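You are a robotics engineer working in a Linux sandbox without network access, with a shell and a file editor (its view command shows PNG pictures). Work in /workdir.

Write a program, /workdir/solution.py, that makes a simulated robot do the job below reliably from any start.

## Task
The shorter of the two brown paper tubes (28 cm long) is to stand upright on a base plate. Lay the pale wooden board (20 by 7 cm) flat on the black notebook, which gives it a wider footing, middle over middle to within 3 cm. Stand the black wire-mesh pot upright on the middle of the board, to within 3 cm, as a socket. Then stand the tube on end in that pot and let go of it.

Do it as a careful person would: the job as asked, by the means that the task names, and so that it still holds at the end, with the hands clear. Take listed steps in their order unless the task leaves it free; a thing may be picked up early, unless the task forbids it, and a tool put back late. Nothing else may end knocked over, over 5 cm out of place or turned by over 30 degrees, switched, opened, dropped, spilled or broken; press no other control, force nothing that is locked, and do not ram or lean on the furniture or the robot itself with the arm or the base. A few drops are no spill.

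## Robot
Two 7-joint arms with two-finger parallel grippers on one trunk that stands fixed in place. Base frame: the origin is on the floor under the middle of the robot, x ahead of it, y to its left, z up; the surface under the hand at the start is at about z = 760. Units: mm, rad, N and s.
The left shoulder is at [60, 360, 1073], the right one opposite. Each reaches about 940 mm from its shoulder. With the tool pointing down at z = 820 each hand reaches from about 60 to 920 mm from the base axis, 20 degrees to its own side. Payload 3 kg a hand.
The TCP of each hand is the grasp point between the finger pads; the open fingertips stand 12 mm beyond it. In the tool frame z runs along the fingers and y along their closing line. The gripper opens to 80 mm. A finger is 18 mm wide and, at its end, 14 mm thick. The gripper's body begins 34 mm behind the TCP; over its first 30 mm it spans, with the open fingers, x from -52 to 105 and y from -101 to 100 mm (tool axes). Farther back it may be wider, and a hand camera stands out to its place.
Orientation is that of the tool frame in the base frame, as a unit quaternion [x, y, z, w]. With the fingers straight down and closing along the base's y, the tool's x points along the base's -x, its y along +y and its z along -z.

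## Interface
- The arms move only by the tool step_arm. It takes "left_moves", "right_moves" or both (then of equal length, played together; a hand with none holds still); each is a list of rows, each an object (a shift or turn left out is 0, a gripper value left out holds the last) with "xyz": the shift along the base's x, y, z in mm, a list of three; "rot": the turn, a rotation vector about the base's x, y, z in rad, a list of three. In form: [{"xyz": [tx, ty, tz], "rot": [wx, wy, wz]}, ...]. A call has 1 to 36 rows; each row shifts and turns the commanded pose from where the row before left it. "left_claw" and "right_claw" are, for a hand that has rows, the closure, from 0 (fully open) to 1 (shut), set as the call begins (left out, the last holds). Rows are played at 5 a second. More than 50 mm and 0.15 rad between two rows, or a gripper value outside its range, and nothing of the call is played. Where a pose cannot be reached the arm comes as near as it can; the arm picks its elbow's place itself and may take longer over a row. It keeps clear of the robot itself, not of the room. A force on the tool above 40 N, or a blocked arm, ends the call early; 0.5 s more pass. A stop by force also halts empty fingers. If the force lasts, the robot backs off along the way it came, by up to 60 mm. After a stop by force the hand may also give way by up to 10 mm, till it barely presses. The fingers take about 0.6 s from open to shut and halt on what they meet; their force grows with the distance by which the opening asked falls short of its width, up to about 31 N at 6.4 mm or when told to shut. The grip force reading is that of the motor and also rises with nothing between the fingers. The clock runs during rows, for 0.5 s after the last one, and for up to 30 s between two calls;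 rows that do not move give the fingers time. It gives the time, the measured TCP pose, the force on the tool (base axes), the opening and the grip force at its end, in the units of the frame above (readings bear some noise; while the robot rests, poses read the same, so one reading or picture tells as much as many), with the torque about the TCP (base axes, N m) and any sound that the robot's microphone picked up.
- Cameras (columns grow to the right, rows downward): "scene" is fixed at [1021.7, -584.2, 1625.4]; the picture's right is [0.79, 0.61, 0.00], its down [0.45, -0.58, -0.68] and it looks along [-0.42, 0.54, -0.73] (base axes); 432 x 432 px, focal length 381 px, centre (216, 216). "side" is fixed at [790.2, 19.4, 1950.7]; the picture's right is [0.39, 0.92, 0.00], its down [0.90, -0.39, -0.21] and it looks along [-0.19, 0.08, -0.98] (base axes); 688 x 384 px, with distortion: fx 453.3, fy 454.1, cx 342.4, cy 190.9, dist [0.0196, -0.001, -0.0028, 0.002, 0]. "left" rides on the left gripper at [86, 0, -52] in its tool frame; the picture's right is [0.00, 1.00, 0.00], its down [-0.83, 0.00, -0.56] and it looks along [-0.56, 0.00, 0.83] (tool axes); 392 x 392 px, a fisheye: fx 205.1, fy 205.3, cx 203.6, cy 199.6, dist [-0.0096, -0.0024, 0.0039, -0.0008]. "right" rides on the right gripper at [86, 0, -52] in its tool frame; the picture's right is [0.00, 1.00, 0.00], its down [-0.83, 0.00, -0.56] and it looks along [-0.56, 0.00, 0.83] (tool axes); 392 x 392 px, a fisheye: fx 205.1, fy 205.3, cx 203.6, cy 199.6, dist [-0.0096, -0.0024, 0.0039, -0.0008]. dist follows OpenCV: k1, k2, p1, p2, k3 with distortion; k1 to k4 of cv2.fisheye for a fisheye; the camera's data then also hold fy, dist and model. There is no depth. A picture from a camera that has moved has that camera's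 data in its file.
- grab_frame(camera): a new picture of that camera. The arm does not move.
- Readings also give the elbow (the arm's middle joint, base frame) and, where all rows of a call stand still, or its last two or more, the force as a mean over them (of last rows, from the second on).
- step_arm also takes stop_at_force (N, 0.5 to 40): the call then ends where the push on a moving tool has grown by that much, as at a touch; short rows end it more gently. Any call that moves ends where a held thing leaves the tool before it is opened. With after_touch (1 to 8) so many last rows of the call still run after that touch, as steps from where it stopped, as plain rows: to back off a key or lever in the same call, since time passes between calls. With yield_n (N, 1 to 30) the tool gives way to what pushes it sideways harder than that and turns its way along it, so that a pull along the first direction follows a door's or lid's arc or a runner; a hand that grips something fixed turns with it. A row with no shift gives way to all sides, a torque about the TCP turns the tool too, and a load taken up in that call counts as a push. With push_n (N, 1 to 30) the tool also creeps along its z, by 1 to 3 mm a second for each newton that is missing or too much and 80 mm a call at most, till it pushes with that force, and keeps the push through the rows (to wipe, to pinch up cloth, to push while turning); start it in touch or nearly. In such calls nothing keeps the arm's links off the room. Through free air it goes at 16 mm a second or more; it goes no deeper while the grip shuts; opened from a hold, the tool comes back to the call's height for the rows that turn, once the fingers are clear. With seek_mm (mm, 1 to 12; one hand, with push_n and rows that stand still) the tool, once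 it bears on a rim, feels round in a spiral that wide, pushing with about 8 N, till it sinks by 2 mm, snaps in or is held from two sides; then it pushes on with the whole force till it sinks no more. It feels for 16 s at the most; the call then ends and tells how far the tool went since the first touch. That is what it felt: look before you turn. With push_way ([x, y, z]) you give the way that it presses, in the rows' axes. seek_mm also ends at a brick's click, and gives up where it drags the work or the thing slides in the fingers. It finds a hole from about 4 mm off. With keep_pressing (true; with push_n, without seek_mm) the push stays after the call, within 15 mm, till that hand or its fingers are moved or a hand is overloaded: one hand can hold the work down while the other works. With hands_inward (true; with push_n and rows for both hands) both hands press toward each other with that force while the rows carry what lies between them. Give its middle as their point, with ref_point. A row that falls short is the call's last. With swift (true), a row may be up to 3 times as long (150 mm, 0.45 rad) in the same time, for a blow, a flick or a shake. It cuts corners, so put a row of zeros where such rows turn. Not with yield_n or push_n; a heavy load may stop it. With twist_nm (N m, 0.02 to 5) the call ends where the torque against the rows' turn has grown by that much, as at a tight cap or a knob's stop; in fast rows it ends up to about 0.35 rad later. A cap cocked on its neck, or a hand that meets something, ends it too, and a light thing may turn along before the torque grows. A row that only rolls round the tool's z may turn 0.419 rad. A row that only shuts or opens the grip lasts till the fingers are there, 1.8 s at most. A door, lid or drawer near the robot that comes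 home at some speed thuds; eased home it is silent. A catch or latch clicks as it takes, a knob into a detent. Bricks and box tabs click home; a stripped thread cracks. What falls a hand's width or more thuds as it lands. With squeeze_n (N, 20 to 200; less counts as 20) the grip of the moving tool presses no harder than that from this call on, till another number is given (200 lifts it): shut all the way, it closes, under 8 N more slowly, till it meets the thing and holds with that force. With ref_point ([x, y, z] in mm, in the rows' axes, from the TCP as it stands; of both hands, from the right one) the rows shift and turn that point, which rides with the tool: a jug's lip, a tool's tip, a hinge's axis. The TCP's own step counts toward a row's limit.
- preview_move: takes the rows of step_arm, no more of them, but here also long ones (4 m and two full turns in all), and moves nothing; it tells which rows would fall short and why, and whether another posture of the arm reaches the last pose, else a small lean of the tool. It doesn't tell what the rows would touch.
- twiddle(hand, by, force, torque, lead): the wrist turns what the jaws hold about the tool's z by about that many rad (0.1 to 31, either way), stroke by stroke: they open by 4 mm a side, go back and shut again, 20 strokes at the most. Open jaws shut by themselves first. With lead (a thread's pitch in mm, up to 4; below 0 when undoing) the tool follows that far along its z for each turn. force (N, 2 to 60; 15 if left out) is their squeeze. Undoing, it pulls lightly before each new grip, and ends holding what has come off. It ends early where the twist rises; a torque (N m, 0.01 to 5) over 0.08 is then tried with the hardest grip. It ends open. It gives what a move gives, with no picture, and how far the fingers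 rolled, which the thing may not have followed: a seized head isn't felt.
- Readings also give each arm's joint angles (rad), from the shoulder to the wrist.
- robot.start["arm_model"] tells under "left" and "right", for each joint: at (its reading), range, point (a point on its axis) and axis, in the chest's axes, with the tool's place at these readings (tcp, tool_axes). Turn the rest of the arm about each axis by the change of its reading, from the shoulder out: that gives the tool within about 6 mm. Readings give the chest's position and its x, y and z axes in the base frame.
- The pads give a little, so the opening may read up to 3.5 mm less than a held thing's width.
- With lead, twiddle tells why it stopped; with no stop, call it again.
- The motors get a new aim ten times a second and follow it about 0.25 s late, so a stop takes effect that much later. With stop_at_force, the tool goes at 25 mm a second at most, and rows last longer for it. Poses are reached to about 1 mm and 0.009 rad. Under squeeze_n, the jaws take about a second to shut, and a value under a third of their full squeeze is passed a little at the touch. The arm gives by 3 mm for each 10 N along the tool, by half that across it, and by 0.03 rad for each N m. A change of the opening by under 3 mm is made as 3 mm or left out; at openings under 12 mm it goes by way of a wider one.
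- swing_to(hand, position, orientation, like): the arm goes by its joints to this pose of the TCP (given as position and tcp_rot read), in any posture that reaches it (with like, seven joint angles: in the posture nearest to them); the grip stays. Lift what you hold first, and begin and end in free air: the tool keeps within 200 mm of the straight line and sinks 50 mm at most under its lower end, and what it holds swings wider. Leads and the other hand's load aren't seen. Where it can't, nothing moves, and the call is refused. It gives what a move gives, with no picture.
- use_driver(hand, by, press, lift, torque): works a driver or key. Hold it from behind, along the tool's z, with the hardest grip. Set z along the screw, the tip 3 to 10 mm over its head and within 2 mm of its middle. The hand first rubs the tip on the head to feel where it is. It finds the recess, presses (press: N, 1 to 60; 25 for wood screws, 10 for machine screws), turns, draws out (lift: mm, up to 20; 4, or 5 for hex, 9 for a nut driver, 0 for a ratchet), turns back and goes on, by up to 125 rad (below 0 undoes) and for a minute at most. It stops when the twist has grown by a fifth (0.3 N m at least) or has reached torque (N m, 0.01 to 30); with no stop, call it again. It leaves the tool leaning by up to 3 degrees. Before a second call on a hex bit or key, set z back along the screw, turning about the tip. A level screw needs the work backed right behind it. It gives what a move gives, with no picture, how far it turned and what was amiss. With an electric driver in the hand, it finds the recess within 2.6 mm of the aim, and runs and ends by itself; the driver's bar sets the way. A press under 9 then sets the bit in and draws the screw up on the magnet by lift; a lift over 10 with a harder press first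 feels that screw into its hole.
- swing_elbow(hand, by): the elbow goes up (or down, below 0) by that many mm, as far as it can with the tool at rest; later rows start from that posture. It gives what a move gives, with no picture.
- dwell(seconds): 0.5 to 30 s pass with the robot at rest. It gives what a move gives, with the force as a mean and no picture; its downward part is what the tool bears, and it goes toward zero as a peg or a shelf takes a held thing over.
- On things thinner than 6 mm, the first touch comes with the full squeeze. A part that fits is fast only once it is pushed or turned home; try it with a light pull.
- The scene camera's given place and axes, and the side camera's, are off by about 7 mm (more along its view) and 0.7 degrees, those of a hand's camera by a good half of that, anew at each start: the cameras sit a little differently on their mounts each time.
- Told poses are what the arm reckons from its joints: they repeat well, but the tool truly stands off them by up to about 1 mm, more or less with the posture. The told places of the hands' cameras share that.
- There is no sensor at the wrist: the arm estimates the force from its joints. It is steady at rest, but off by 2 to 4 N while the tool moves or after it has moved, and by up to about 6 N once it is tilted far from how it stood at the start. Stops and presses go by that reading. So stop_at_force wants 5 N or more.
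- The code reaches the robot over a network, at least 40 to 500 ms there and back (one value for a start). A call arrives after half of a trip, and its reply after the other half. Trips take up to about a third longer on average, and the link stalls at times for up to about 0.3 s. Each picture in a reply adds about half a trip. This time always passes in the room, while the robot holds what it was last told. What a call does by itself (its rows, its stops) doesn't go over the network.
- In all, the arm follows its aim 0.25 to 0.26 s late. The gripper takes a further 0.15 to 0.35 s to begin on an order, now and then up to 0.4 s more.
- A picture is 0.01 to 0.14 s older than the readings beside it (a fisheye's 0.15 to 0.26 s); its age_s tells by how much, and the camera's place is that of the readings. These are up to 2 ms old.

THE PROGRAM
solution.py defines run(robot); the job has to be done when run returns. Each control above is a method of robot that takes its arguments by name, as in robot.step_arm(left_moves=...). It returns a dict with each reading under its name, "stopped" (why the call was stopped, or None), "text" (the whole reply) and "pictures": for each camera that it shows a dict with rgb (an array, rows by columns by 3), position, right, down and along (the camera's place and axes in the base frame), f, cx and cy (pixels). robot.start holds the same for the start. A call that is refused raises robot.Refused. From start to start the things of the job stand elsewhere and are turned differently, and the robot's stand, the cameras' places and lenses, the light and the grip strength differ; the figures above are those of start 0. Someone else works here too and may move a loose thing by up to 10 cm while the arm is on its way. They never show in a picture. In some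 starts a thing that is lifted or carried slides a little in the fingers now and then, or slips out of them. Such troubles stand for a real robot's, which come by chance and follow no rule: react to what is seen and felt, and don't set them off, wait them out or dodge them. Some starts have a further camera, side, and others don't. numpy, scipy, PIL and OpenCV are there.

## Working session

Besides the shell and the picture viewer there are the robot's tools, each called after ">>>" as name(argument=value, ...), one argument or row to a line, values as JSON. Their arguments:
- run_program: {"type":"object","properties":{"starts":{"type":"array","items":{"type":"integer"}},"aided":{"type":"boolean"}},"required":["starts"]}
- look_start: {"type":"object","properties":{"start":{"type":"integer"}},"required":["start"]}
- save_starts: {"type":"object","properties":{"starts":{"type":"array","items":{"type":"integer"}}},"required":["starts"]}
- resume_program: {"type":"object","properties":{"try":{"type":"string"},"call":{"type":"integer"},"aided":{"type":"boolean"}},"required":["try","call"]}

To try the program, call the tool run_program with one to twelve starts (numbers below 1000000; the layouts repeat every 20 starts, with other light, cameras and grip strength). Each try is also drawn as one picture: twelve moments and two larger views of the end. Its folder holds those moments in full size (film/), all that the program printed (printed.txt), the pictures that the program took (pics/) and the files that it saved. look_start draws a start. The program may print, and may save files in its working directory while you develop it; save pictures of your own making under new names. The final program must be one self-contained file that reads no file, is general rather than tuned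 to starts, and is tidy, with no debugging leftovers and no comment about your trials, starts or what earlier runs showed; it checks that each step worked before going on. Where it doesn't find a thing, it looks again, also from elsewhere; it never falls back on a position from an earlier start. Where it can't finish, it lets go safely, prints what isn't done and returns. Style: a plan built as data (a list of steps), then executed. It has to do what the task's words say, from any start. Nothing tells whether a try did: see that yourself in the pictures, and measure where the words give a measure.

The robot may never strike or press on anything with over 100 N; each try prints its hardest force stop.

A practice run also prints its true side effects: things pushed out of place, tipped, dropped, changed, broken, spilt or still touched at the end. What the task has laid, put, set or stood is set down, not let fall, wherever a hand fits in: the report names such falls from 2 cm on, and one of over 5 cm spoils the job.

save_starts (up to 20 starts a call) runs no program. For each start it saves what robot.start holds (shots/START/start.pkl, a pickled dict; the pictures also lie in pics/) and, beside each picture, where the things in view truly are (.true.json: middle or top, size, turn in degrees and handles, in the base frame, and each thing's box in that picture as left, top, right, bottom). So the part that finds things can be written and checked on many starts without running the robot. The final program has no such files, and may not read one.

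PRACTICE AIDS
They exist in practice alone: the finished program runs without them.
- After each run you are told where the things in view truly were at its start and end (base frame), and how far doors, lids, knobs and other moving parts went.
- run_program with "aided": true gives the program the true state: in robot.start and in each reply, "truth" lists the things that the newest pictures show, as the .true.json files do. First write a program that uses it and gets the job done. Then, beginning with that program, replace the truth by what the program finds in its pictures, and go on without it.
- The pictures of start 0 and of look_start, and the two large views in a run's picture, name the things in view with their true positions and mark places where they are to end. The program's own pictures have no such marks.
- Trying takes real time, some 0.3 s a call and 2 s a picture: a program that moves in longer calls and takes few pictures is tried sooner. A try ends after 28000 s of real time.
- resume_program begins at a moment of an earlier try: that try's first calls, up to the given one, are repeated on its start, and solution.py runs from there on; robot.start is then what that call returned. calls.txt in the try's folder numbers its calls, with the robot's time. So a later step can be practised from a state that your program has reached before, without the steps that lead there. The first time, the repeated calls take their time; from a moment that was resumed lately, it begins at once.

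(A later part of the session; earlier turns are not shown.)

```bash
cd /workdir && ls -R src dev | head -50 && cat src/sight.py
```

```text
dev:
aided0.py
aided1.py
cam.py
log.py
sheet.py
summ.py
t1.py

src:
sight.py
from dataclasses import dataclass

import cv2
import numpy as np
from scipy.spatial.transform import Rotation

TABLE_Z = 760.0
X, Y, Z = np.eye(3)
RANDOM = np.random.default_rng(0)


# ---------------------------------------------------------------- geometry

def pose_at(position, rotation=np.eye(3)):
    """A 4x4 pose, or a stack of them."""
    position = np.asarray(position, float)
    pose = np.zeros(np.broadcast_shapes(position.shape[:-1], np.shape(rotation)[:-2]) + (4, 4))
    pose[..., :3, :3], pose[..., :3, 3], pose[..., 3, 3] = rotation, position, 1
    return pose


def turn(vector):
    return Rotation.from_rotvec(vector).as_matrix()


def shifted(pose, shift):
    return pose_at(pose[..., :3, 3] + shift, pose[..., :3, :3])


def to_world(pose, points):
    return points @ np.swapaxes(pose[..., :3, :3], -1, -2) + pose[..., None, :3, 3]


def to_local(pose, points):
    return (points - pose[:3, 3]) @ pose[:3, :3]


def grid(*axes):
    return np.stack(np.meshgrid(*axes, indexing="ij"), -1).reshape(-1, len(axes))


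def wrapped(angle, near=0.0, period=2 * np.pi):
    return near + (angle - near + period / 2) % period - period / 2


def heading(vector):
    return np.arctan2(vector[1], vector[0])


def toward(angle):
    return np.stack([np.cos(angle), np.sin(angle), 0 * angle], -1)


# ---------------------------------------------------------------- shapes
# A shape gives, for eyes placed in its own frame, the strokes that a picture should show:
# (cue, points, tangents). Tangents run anticlockwise round the shape as the eye sees it.

SPAN = np.linspace(-0.9, 0.9, 12)


def box_strokes(half, eyes, cue, top_edges=False):
    strokes = []
    for out in (X, Y, -X, -Y):
        along = np.cross(Z, out)
        edge = out * half + SPAN[:, None] * along * half
        side_seen = (eyes @ out > abs(out @ half))[:, None]
        low = side_seen & ~(top_edges & (np.arange(len(SPAN)) % 2 == 0))
        strokes.append((cue, edge + np.where(low, -half[2], half[2])[..., None] * Z, along))
    return strokes


def ring_stroke(cue, radius, level, eyes, angles):
    sense = np.sign(eyes[:, 2] - level)[:, None, None]
    return cue, radius * toward(angles) + level * Z, sense * toward(angles + np.pi / 2)


def notebook_strokes(eyes):
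    cover = grid([-85, 85], [-60, -45, 45, 60], [NOTEBOOK.half[2]])
    return box_strokes(NOTEBOOK.half, eyes, "dark edge") + [("black", cover, None)]


def board_strokes(eyes):
    face = grid([-80, -40, 0, 40, 80], [-15, 15], [BOARD.half[2]])
    return box_strokes(BOARD.half, eyes, "edge", top_edges=True) + [("brown", face, None)]


def pot_strokes(eyes):
    radius, _, top = POT.half
    facing = np.arctan2(eyes[:, 1], eyes[:, 0])[:, None]
    strokes = [ring_stroke("dark edge", radius, level, eyes, facing + side + SPAN * np.pi / 2)
               for level in (top - 2, 2 - top) for side in (0, np.pi)]
    floor = 22 * toward(SPAN * np.pi) + (2 - top) * Z
    return strokes + [("black", floor, None)]


def tube_strokes(eyes):
    radius, top = 26.5, TUBE.half[2]
    facing = np.arctan2(eyes[:, 1], eyes[:, 0])[:, None]
    seen = np.arccos(np.minimum(radius / np.hypot(eyes[:, 0], eyes[:, 1]), 0.99))[:, None]
    strokes = [("brown", radius * toward(facing) + 0.8 * top * SPAN[:, None] * Z, None)]
    for sign in (1, -1):
        strokes.append(("edge", radius * toward(facing + sign * seen) + top * SPAN[:, None] * Z, sign * Z))
        arc = np.where(sign * eyes[:, 2:] > top, np.pi, seen)
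        strokes.append(ring_stroke("edge", radius, sign * top, eyes, facing + SPAN * arc))
    return strokes


@dataclass(frozen=True, eq=False)
class Thing:
    name: str
    half: np.ndarray    # half sizes; a flat thing's length is along x, a round thing's axis along z
    strokes: object


NOTEBOOK = Thing("notebook", np.array([105, 76, 6.5]), notebook_strokes)
BOARD = Thing("board", np.array([100, 30, 6.0]), board_strokes)
POT = Thing("pot", np.array([40, 40, 49.0]), pot_strokes)
TUBE = Thing("tube", np.array([28, 28, 141.5]), tube_strokes)


# ---------------------------------------------------------------- pictures

DIRECTIONS = 24
SPREADS = np.array([0, 1, 2, 3, 5, 8])
CUES = {"dark edge": 0, "edge": DIRECTIONS, "black": 2 * DIRECTIONS, "brown": 2 * DIRECTIONS + 1}
UNSEEN = 0.4


def ramp(value, low, high):
    return np.clip((value - low) / (high - low), 0, 1)


def edge_maps(channels, faint, signed):
    """For each direction of the outward normal, how much each pixel looks like a sharp edge."""
    dx, dy = (np.array([cv2.Sobel(c, -1, *order, scale=1 / 8) for c in channels]) for order in ((1, 0), (0, 1)))
    size = np.sqrt((dx ** 2 + dy ** 2).sum(0)) + 1e-6
    sharp = cv2.morphologyEx(size, cv2.MORPH_TOPHAT, np.ones((11, 11)))
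    strength = sharp ** 2 / (sharp ** 2 + faint ** 2) * (size / cv2.dilate(size, np.ones((3, 3)))) ** 3
    maps = []
    for angle in np.arange(DIRECTIONS) * 2 * np.pi / DIRECTIONS:
        slope = dx * np.float32(np.cos(angle)) + dy * np.float32(np.sin(angle))
        share = ((np.maximum(slope, 0) if signed else slope) ** 2).sum(0) / size ** 2
        maps.append(strength * share ** 4)
    return maps


def cue_maps(rgb):
    """All cues, at each width of tolerance: [spread, cue, row, column], 0 to 255."""
    red, green, blue = np.log(cv2.GaussianBlur(rgb.astype(np.float32), (0, 0), 0.9) + 15).transpose(2, 0, 1)
    light, pale, warm = (red + green) / 2, blue - green, red - green
    edges = edge_maps([light], 0.03, True) + edge_maps([light, pale], 0.018, False)
    black = ramp(pale, -0.35, -0.2) * ramp(light, 5.3, 5.0)
    brown = ramp(pale, -0.12, -0.22) * ramp(warm, 0.4, 0.28) * ramp(warm, -0.12, -0.05)
    maps = (255 * np.array(edges + [black, brown])).astype(np.uint8)
    discs = [cv2.getStructuringElement(cv2.MORPH_ELLIPSE, (2 * s + 1, 2 * s + 1)) for s in SPREADS]
    return np.array([[cv2.dilate(m, disc) for m in maps[:-2]] + list(maps[-2:]) for disc in discs])


class Picture:
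    """A hand camera's picture, which tells how well a shape at some pose matches it."""

    def __init__(self, data, shift=np.zeros(3)):
        self.data = data
        self.eye = data["position"] + shift
        self.axes = np.array([data["right"], data["down"], data["along"]])
        self.maps = cue_maps(data["rgb"])
        self.rays = self.pixel_rays()
        self.hide_behind([])

    def lens(self, angle):
        return angle * np.polyval(np.r_[self.data["dist"][::-1], 1].astype(np.float32), angle ** 2)

    def pixel_rays(self):
        rows, columns = np.indices(self.maps.shape[2:])
        u, v = (columns - self.data["cx"]) / self.data["f"], (rows - self.data["cy"]) / self.data["fy"]
        radius, angles = np.hypot(u, v) + 1e-9, np.linspace(0, 1.5, 100)
        angle = np.interp(radius, self.lens(angles), angles)
        return np.stack([u / radius * np.sin(angle), v / radius * np.sin(angle), np.cos(angle)], -1)

    def pixels(self, seen):
        """Column and row of points given in the camera's frame."""
        radius = np.hypot(seen[..., 0], seen[..., 1]) + 1e-6
        scale = self.lens(np.arctan2(radius, seen[..., 2])) / radius
        return (seen[..., 0] * scale * float(self.data["f"]) + float(self.data["cx"]),
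                seen[..., 1] * scale * float(self.data["fy"]) + float(self.data["cy"]))

    def hide_behind(self, boxes):
        """Note how far each pixel sees before it meets one of these (pose, half sizes)."""
        rays = self.rays[::2, ::2]
        depth = np.where(rays[..., 2] > np.cos(1.0), np.inf, 0)
        for pose, half in boxes:
            eye, inverse = to_local(pose, self.eye), 1 / (rays @ self.axes @ pose[:3, :3] + 1e-9)
            enter = (-eye * inverse - half * abs(inverse)).max(-1)
            leave = (-eye * inverse + half * abs(inverse)).min(-1)
            depth = np.where((enter < leave) & (leave > 0), np.minimum(depth, enter), depth)
        self.depth = cv2.resize(depth, self.maps.shape[:1:-1], interpolation=cv2.INTER_NEAREST)
        self.depth[:3] = self.depth[-3:] = self.depth[:, :3] = self.depth[:, -3:] = 0

    def stroke_matches(self, strokes_of, poses, tolerance):
        """For each stroke and pose: the summed match of the points in view, and their share."""
        eyes = np.einsum("nji,nj->ni", poses[:, :3, :3], self.eye - poses[:, :3, 3])
        in_camera = (pose_at(-self.axes @ self.eye, self.axes) @ poses).astype(np.float32)
        matches, shares = [], []
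        for cue, points, tangents in strokes_of(eyes):
            seen = to_world(in_camera, points.astype(np.float32))
            u, v = self.pixels(seen)
            distance = np.sqrt(np.einsum("...i,...i", seen, seen))
            channel = CUES[cue]
            if tangents is not None:
                u2, v2 = self.pixels(to_world(in_camera, (points + tangents).astype(np.float32)))
                normal = np.arctan2(u2 - u, v - v2)
                channel = channel + np.rint(normal * DIRECTIONS / (2 * np.pi)).astype(int) % DIRECTIONS
            row = np.clip(np.rint(v), 0, self.depth.shape[0] - 1).astype(int)
            column = np.clip(np.rint(u), 0, self.depth.shape[1] - 1).astype(int)
            spread = np.searchsorted((SPREADS[1:] + SPREADS[:-1]) / 2, tolerance * self.data["f"] / distance)
            in_view = distance < self.depth[row, column]
            matches.append((self.maps[spread, channel, row, column] * in_view).mean(-1) / 255)
            shares.append(in_view.mean(-1))
        return np.array(matches), np.array(shares)


def match(strokes_of, pictures, poses, tolerance):
    """How well each pose matches the pictures, 0 to 1. Every stroke counts; what is hidden is neutral."""
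    scores = []
    for chunk in np.array_split(poses, len(poses) // 3000 + 1):
        matches, shares = np.sum([p.stroke_matches(strokes_of, chunk, tolerance) for p in pictures], 0)
        missing = np.maximum(0.7 - shares, 0)
        strokes = (matches + UNSEEN * missing) / (shares + missing)
        scores.append(np.sqrt(strokes + 0.02).mean(0) ** 2 - 0.02)
    return np.concatenate(scores)


def distinct(poses, scores, count, apart):
    """The best poses, no two of them alike."""
    order, kept = np.argsort(-scores)[:1500], []
    while len(order) and len(kept) < count:
        kept.append(order[0])
        gap = poses[order] - poses[order[0]]
        order = order[np.linalg.norm(gap * [60, 60, 60, 1], axis=(1, 2)) > apart]
    return poses[kept]


def fit(strokes_of, pictures, seeds, tolerance, freedom):
    """Climb from the best seeds to the best matching pose, with ever less tolerance.

    Each row of freedom is a way that the pose may change: a shift and a turn about its own
    middle, in base axes, that move its outline by about a millimetre."""
    poses = distinct(seeds, match(strokes_of, pictures, seeds, tolerance), 24, 2.5 * tolerance)
    while tolerance > 0.35:
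        moves = RANDOM.normal(size=(len(poses), max(60, 600 // len(poses)), len(freedom))) @ freedom * tolerance * 0.8
        moves[:, 0] = 0
        tried = moved(poses[:, None], moves)
        scores = match(strokes_of, pictures, tried.reshape(-1, 4, 4), 0.6 * tolerance).reshape(len(poses), -1)
        weights = np.exp((scores - scores.max(1, keepdims=True)) / 0.01)
        poses = moved(poses, (moves * weights[..., None]).sum(1) / weights.sum(1, keepdims=True))
        poses = poses[np.argsort(-scores.max(1))[:max(3, int(0.7 * len(poses)))]]
        tolerance *= 0.78
    scores = match(strokes_of, pictures, poses, 1.5)
    return poses[scores.argmax()], scores.max()


def moved(poses, moves):
    turns = turn(moves[..., 3:].reshape(-1, 3)).reshape(moves.shape[:-1] + (3, 3))
    return pose_at(poses[..., :3, 3] + moves[..., :3], turns @ poses[..., :3, :3])
```

```bash
cd /workdir && cat dev/aided1.py && cat dev/t1.py && cat dev/sheet.py && cat dev/log.py
```

```text
import numpy as np, pickle
from scipy.spatial.transform import Rotation as Rot
def tool(az,pitch=0.):
    # az: azimuth of tool x when pointing down; pitch>0 swings z toward az
    c,s=np.cos(az),np.sin(az)
    R=np.array([[c,s,0],[s,-c,0],[0,0,-1.]])
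    return R@Rot.from_rotvec([0,pitch,0]).as_matrix()
class Rig:
    def __init__(s,robot):
        s.r=robot; s.st=robot.start; s.truth={}; s.log=[]; s.upd(robot.start)
        s.log.append(('start',robot.start['pictures'],dict(s.truth),{k:v for k,v in s.st.items() if k not in('pictures','text')}))
    def upd(s,r):
        if 'left_position' in r: s.st=r
        for t in r.get('truth',[]): s.truth[t['name']]=t
        return r
    def tcp(s,h): return np.array(s.st[h+'_position']),Rot.from_quat(s.st[h+'_tcp_rot']).as_matrix()
    def rows(s,h,way,mm=30,rad=0.1):
        p,R=s.tcp(h); out=[]
        for q,Q in way:
            d=np.array(q)-p; w=Rot.from_matrix(Q@R.T).as_rotvec()
            n=max(1,int(np.ceil(max(np.linalg.norm(d)/mm,np.linalg.norm(w)/rad))))
            out+=[{'xyz':(d/n).tolist(),'rot':(w/n).tolist()}]*n
            p,R=np.array(q,float),Q
        return out
    def move(s,h,way,mm=30,rad=0.1,tag='',**kw):
        rows=s.rows(h,way,mm,rad)
        for i in range(0,len(rows),36):
            r=s.upd(s.r.step_arm(**{h+'_moves':rows[i:i+36]},**kw))
            if r['stopped']: break
        s.show(h,tag,r); return r
    def show(s,h,tag,r):
        print(file=OUT,flush=True,*(tag,r['time'],h,r[h+'_position'],'F',r[h+'_contact_force'],'op',r[h+'_opening'],r[h+'_finger_force'],'q',r[h+'_joint angles'],'STOP' if r['stopped'] else '',r['stopped'] or '',{k:v for k,v in r.items() if 'sound' in k or 'heard' in k},[l for l in r['text'].split('\n') if 'hear' in l or 'sound' in l or 'micro' in l]))
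        print('      ',' | '.join(f"{n[:8]} {s.truth[n]['centre']} y{s.truth[n]['yaw']} t{s.truth[n]['tilt']}" for n in NAMES if n in s.truth),file=OUT,flush=True)
    def grip(s,h,c,**kw):
        r=s.upd(s.r.step_arm(**{h+'_moves':[{}]*5,h+'_claw':c},**kw)); s.show(h,'grip',r); return r
    def look(s,tag,*cams):
        P={}
        for c in cams: P.update(s.upd(s.r.grab_frame(camera=c))['pictures'])
        s.log.append((tag,P,dict(s.truth),{k:v for k,v in s.st.items() if k not in('pictures','text')}))
        pickle.dump(s.log,open('log.pkl','wb'))
NAMES=['scrap board','notebook','pen pot','short kraft paper roll']
def wrap(a,c,per=2*np.pi): return c+(a-c+per/2)%per-per/2

OUT=open('res.txt','w')
class Lost(Exception): pass
def run(robot):
    g=Rig(robot); T=g.truth; pi=np.pi
    C=lambda n: np.array(T[NAMES[n]]['centre']); Y=lambda n: np.radians(T[NAMES[n]]['yaw'])
    Z=np.array([0,0,1.]); U=lambda a: np.array([np.cos(a),np.sin(a),0])
    ALL=['left','right','scene']+(['side'] if 'side' in robot.start['pictures'] else [])
    def carry(h,way,**k):
        r=g.move(h,way,**k)
        if r['stopped'] and 'as much as was asked' not in r['stopped']: raise Lost
    def approach(h,f,name,dzs,**k):
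        for it in range(3):
            for dz in dzs:
                p,R=f(); g.move(h,[(p+Z*dz,R)],tag='hover',**k); g.look(name+'%d'%dz,h)
                if np.linalg.norm(f()[0]-p)>6: break
            else:
                g.move(h,[f()],mm=8,tag='down',stop_at_force=8); return f()
    def board():
        h='right'
        def f():
            p=C(0); p[2]+=8.5; return p,tool(wrap(Y(0),pi+0.5,pi))
        p,R=approach(h,f,'board',(150,60),right_claw=0)
        g.grip(h,1.0)
        carry(h,[(p+Z*60,R)],mm=15,tag='lift'); g.look('boardheld',h,'scene')
        az=wrap(Y(1)+pi/2,pi+0.45,pi); q=C(1); q[2]=791
        carry(h,[(q+Z*50,tool(az))],tag='carry'); g.look('boardover',*ALL)
        q=C(1); q[2]=791
        carry(h,[(q+Z*10,tool(az))],mm=12,tag='near')
        carry(h,[(q-Z*8,tool(az))],mm=2,tag='place',stop_at_force=6)
        g.grip(h,0)
        g.move(h,[(q+Z*130,tool(az))],tag='up'); g.look('boardplaced',h,'scene')
    def pot():
        h='left'
        def rim(c):
            d=c[:2]-[60,360]; a=np.arctan2(d[1],d[0]); R=tool(a+pi/2)
            return c-38*U(a)+Z*(49-14),R
        if T[NAMES[2]]['tilt']>10: raise RuntimeError('pot lies')
        p,R=approach(h,lambda:rim(C(2)),'pot',(130,45),left_claw=0.5)
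        g.grip(h,1.0,squeeze_n=200)
        carry(h,[(p+Z*80,R)],mm=15,tag='lift'); g.look('potheld',h,'scene')
        c=C(0); c[2]=785+49; q,R=rim(c)
        carry(h,[(q+Z*55,R)],tag='carry'); g.look('potover',*ALL)
        c=C(0); c[2]=785+49; q,R=rim(c)
        carry(h,[(q+Z*12,R)],mm=12,tag='near')
        carry(h,[(q-Z*6,R)],mm=2,tag='place',stop_at_force=6)
        g.grip(h,0.55)
        g.move(h,[(q+Z*110,R)],tag='up'); g.look('potplaced',*ALL)
    def tube():
        h='left'
        def f():
            az=wrap(Y(3),pi+0.3,pi); return C(3)+25*U(az)+Z*4,tool(az)
        p,R=approach(h,f,'tube',(170,70),left_claw=0); az=np.arctan2(R[1,0],R[0,0])%(2*pi)
        g.grip(h,1.0,squeeze_n=20)
        carry(h,[(p+Z*160,tool(az))],mm=15,tag='lift'); g.look('tubeheld',h,'right','scene')
        p0=p+Z*160
        c=C(2); top=np.array([c[0],c[1],883+167+25])
        mid=np.array([top[0],top[1]+180,top[2]])
        for psi in (-75,-60,-90,-45,-360):
            e=np.radians(psi+360)
            way=[(p0+(mid-p0)*t,tool(az+(e-az)*t,t*pi/2)) for t in np.linspace(0,1,9)[1:]]+[(top,tool(e,pi/2)),(top-Z*125,tool(e,pi/2))]
            r=robot.preview_move(left_moves=g.rows(h,way,1000,3)); print(psi,r['text'],file=OUT)
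            if 'every row' in r['text']: break
        R=way[-1][1]; top=top-R[:,2]*4
        carry(h,way[:-2],tag='turn'); g.look('tubeturned',h,'right','scene')
        a=np.radians(55); Rw=tool(a+pi,-0.8); cam=np.r_[c[:2],1020]-300*U(a)
        g.move('right',[(cam-Rw@[86,0,-52],Rw)],tag='watch')
        carry(h,[(top,R)],tag='over'); g.look('tubeover',*ALL)
        top[:2]+=(C(2)-C(3))[:2]
        carry(h,[(top,R),(top-Z*60,R)],mm=5,tag='insert',stop_at_force=6); g.look('tubein','right')
        carry(h,[(top-Z*135,R)],mm=4,tag='place',stop_at_force=6)
        g.grip(h,0); g.look('tubeopen',h,'right')
        p,R=g.tcp(h)
        if np.linalg.norm((C(3)-p)@R[:,1])>6: print('STUCK?',file=OUT)
        g.move(h,[(p-R[:,2]*90,R)],mm=15,tag='back'); g.look('end',*ALL)
    def park():
        g.move('left',[(g.tcp('left')[0]*[1,1,0]+Z*max(1000,g.tcp('left')[0][2]),g.tcp('left')[1]),([580,330,1060],tool(pi))],tag='park',left_claw=0)
        g.move('right',[(g.tcp('right')[0]*[1,1,0]+Z*max(1000,g.tcp('right')[0][2]),g.tcp('right')[1]),([580,-250,1060],tool(pi))],tag='park',right_claw=0)
    park(); g.look('survey',*ALL)
    for step in (board,pot,tube):
        for k in range(2):
            try:
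                step()
                if step is board: g.move('right',[([560,-280,1050],tool(pi+0.6))],tag='park')
                break
            except Lost:
                print('LOST',file=OUT); park(); g.look('lost',*ALL)
import sys,pickle,time,glob; sys.path.insert(0,'src')
from sight import *
NM={NOTEBOOK:'notebook',BOARD:'scrap board',POT:'pen pot',TUBE:'short kraft paper roll'}
def tpose(th,t):
    a=np.radians(t['yaw']); R=turn(Z*a)
    if th is NOTEBOOK: R=R@turn(Z*np.pi/2)
    if th is TUBE: R=R@turn(Y*np.pi/2) if t['tilt']<45 or t['foot_top_z'][1]-t['foot_top_z'][0]<150 else np.eye(3)
    return pose_at(t['centre'],R)
def tcp(st,h): return pose_at(st[h+'_position'],Rotation.from_quat(st[h+'_tcp_rot']).as_matrix())
def hand(st,h):
    T=tcp(st,h); o=st[h+'_opening']/2
    return [(T@pose_at([0,0,-70]),np.array([36,104,38]))]+[(T@pose_at([0,s*(o+12),-13]),np.array([13,16,25])) for s in(1,-1)]
def draw(im,pic,fn,pose,col,S):
    eyes=to_local(pose,pic.eye)[None]
    for cue,pts,tan in fn(eyes):
        w=to_world(pose,pts.reshape(-1,3)); u,v=pic.pixels((w-pic.eye)@pic.axes.T)
        for a,b in zip(u,v): cv2.circle(im,(int((a+.5)*S),int((b+.5)*S)),1,col,-1)
FLAT=np.array([[1,0,0,0,0,0],[0,1,0,0,0,0],[0,0,0,0,0,1/90]])
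def seeds(th):
    n={NOTEBOOK:24,BOARD:24,POT:1,TUBE:30}[th]
    g=grid(np.arange(500,960,12.),np.arange(-600,620,12.),np.arange(n)*np.pi/n)
    R=turn(g[:,2:]*Z)
    if th is TUBE: R=R@turn(Y*np.pi/2)
    return pose_at(np.c_[g[:,:2],np.full(len(g),760+(28 if th is TUBE else th.half[2]))],R)
if __name__=='__main__':
  ims=[]
  for d in sorted(glob.glob('runs/008_*')):
    L=pickle.load(open(d+'/log.pkl','rb')); tag,P,T,st=L[1]
    t0=time.time(); pics={h:Picture(P[h]) for h in('left','right')}
    for h in pics: pics[h].hide_behind(hand(st,h))
    im={h:cv2.resize(P[h]['rgb'][...,::-1],None,fx=2,fy=2) for h in pics}
    print(d,'prep %.2f'%(time.time()-t0))
    for th,h in((NOTEBOOK,'right'),(BOARD,'right'),(POT,'left'),(TUBE,'left')):
        t0=time.time(); p,s=fit(th.strokes,[pics[h]],seeds(th),9,FLAT); q=tpose(th,T[NM[th]]); k=2 if th is TUBE else 0
        print('  ',th.name,np.round(p[:3,3]-q[:3,3],1),'%.1f deg  score %.2f  %.1fs'%(np.degrees(wrapped(heading(p[:3,k])-heading(q[:3,k]),0,np.pi))*(th is not POT),s,time.time()-t0))
        draw(im[h],pics[h],th.strokes,p,(0,0,255),2)
    ims.append(np.hstack([im['right'],im['left']])[230:560])
  cv2.imwrite('view/a.png',np.vstack(ims[:4]))
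import pickle, cv2, numpy as np, sys
# usage: sheet.py run out size cols tag:cam ...
L=pickle.load(open(sys.argv[1]+'/log.pkl','rb')); S=int(sys.argv[2]); cols=int(sys.argv[3]); ims=[]
for a in sys.argv[4:]:
    tag,cam=a.split(':')
    for e in L:
        if e[0]==tag and cam in e[1]:
            im=cv2.resize(e[1][cam]['rgb'][:,:,::-1],(S,S),interpolation=cv2.INTER_CUBIC); cv2.putText(im,a,(5,20),0,0.6,(0,0,255),2); ims.append(im)
while len(ims)%cols: ims.append(ims[0]*0)
cv2.imwrite('view/a.png',np.vstack([np.hstack(ims[i:i+cols]) for i in range(0,len(ims),cols)]))
import sys,re
L=open(sys.argv[1]+'/res.txt').read().split('\n'); prev={}
for l in L:
    if l.startswith('      '):
        o=[]
        for part in l.strip().split(' | '):
            n=part[:8]
            if prev.get(n)!=part: o.append(part.replace('.0',''))
            prev[n]=part
        print('  =>',' | '.join(o))
    elif ' F ' in l:
        l=re.sub(r' q \[[^\]]*\]','',l); l=re.sub(r' F \[[^\]]*\]','',l).replace('{}','').replace('[]','')
        l=l.replace("the force on the tool changed by as much as was asked; the commanded pose now lies on the row's line, as far along as the tool got",'touch')
        print(re.sub(' +',' ',l)[:330],end='')
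    else: print(l[:200])
```

View /workdir/view/a.png

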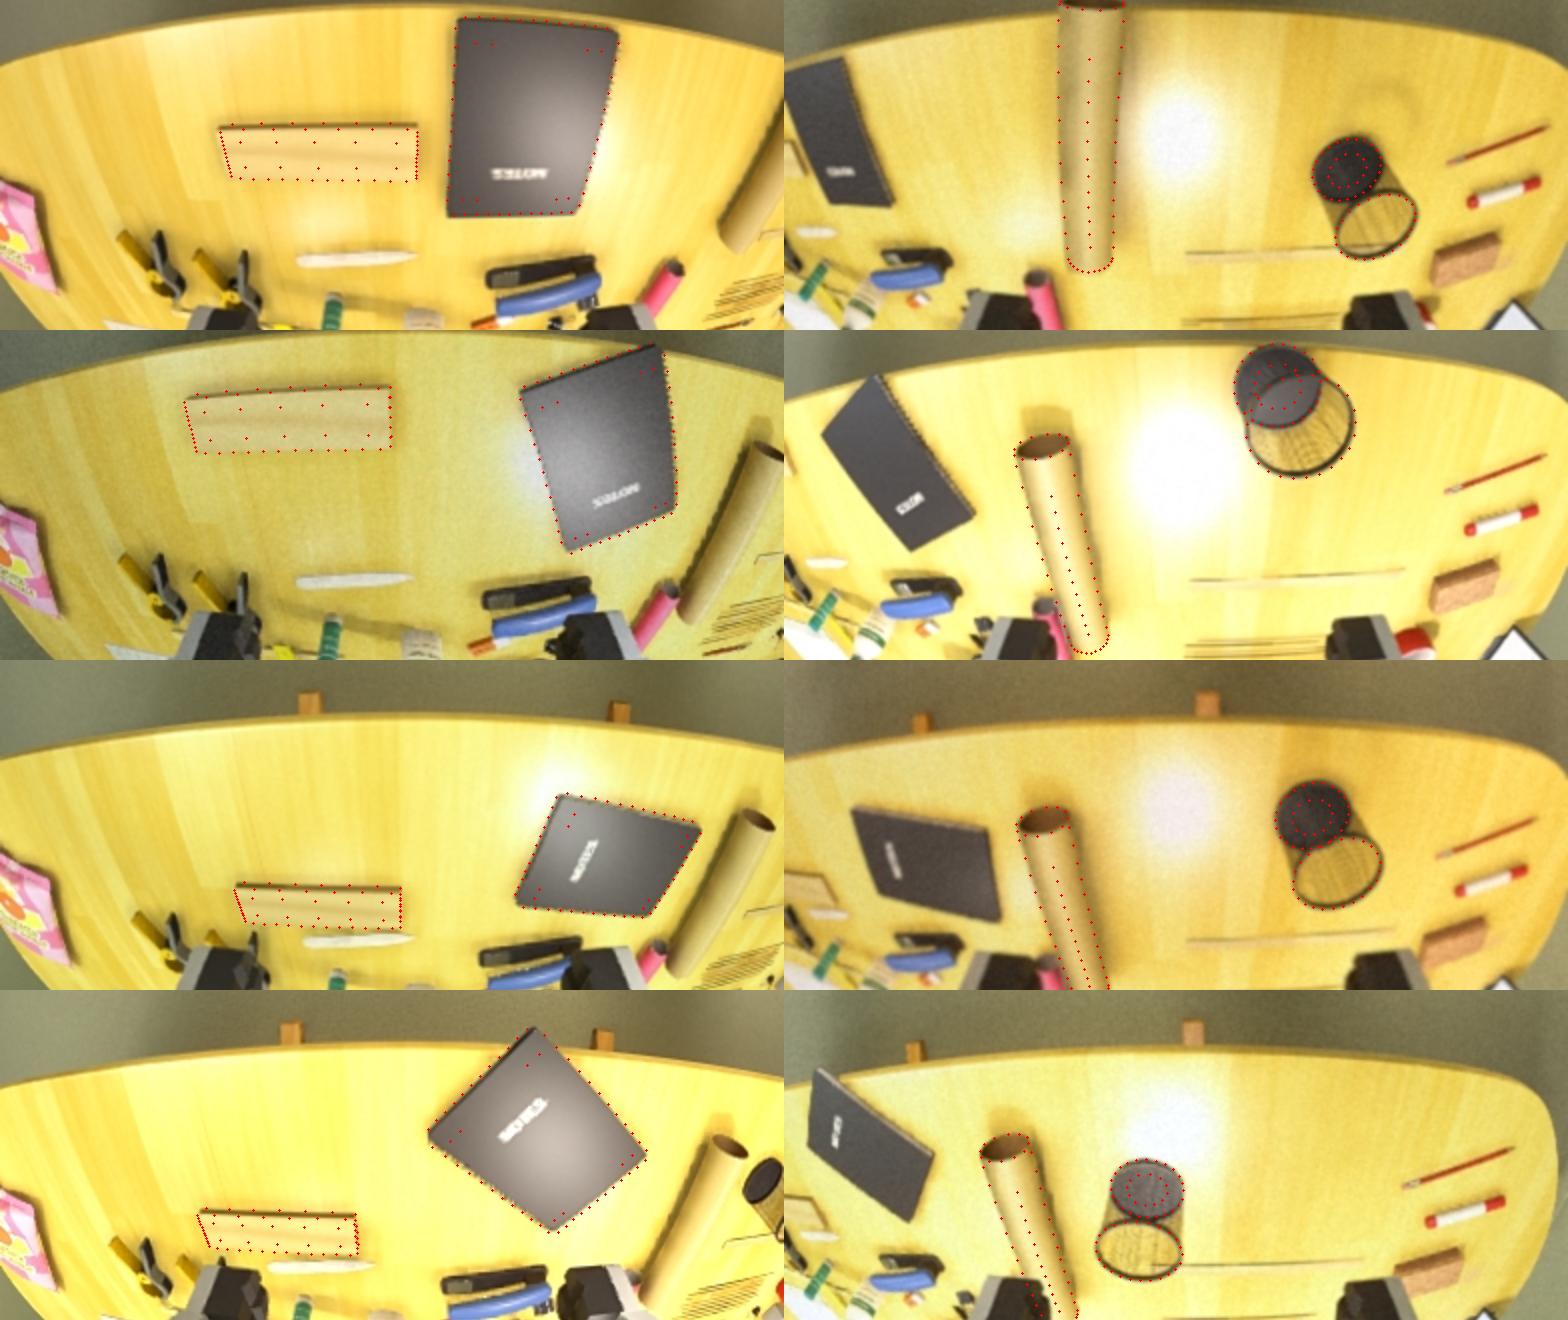

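```bash
cd /workdir && python3 dev/sheet.py runs/008_start0 392 4 board150:right board60:right boardheld:right boardover:right boardplaced:right pot130:left pot45:left potheld:left potover:left potplaced:left tube170:left tube70:left tubeheld:left tubeover:left tubeover:right end:right && cp view/a.png view/b.png
```

```text
(no output)
```

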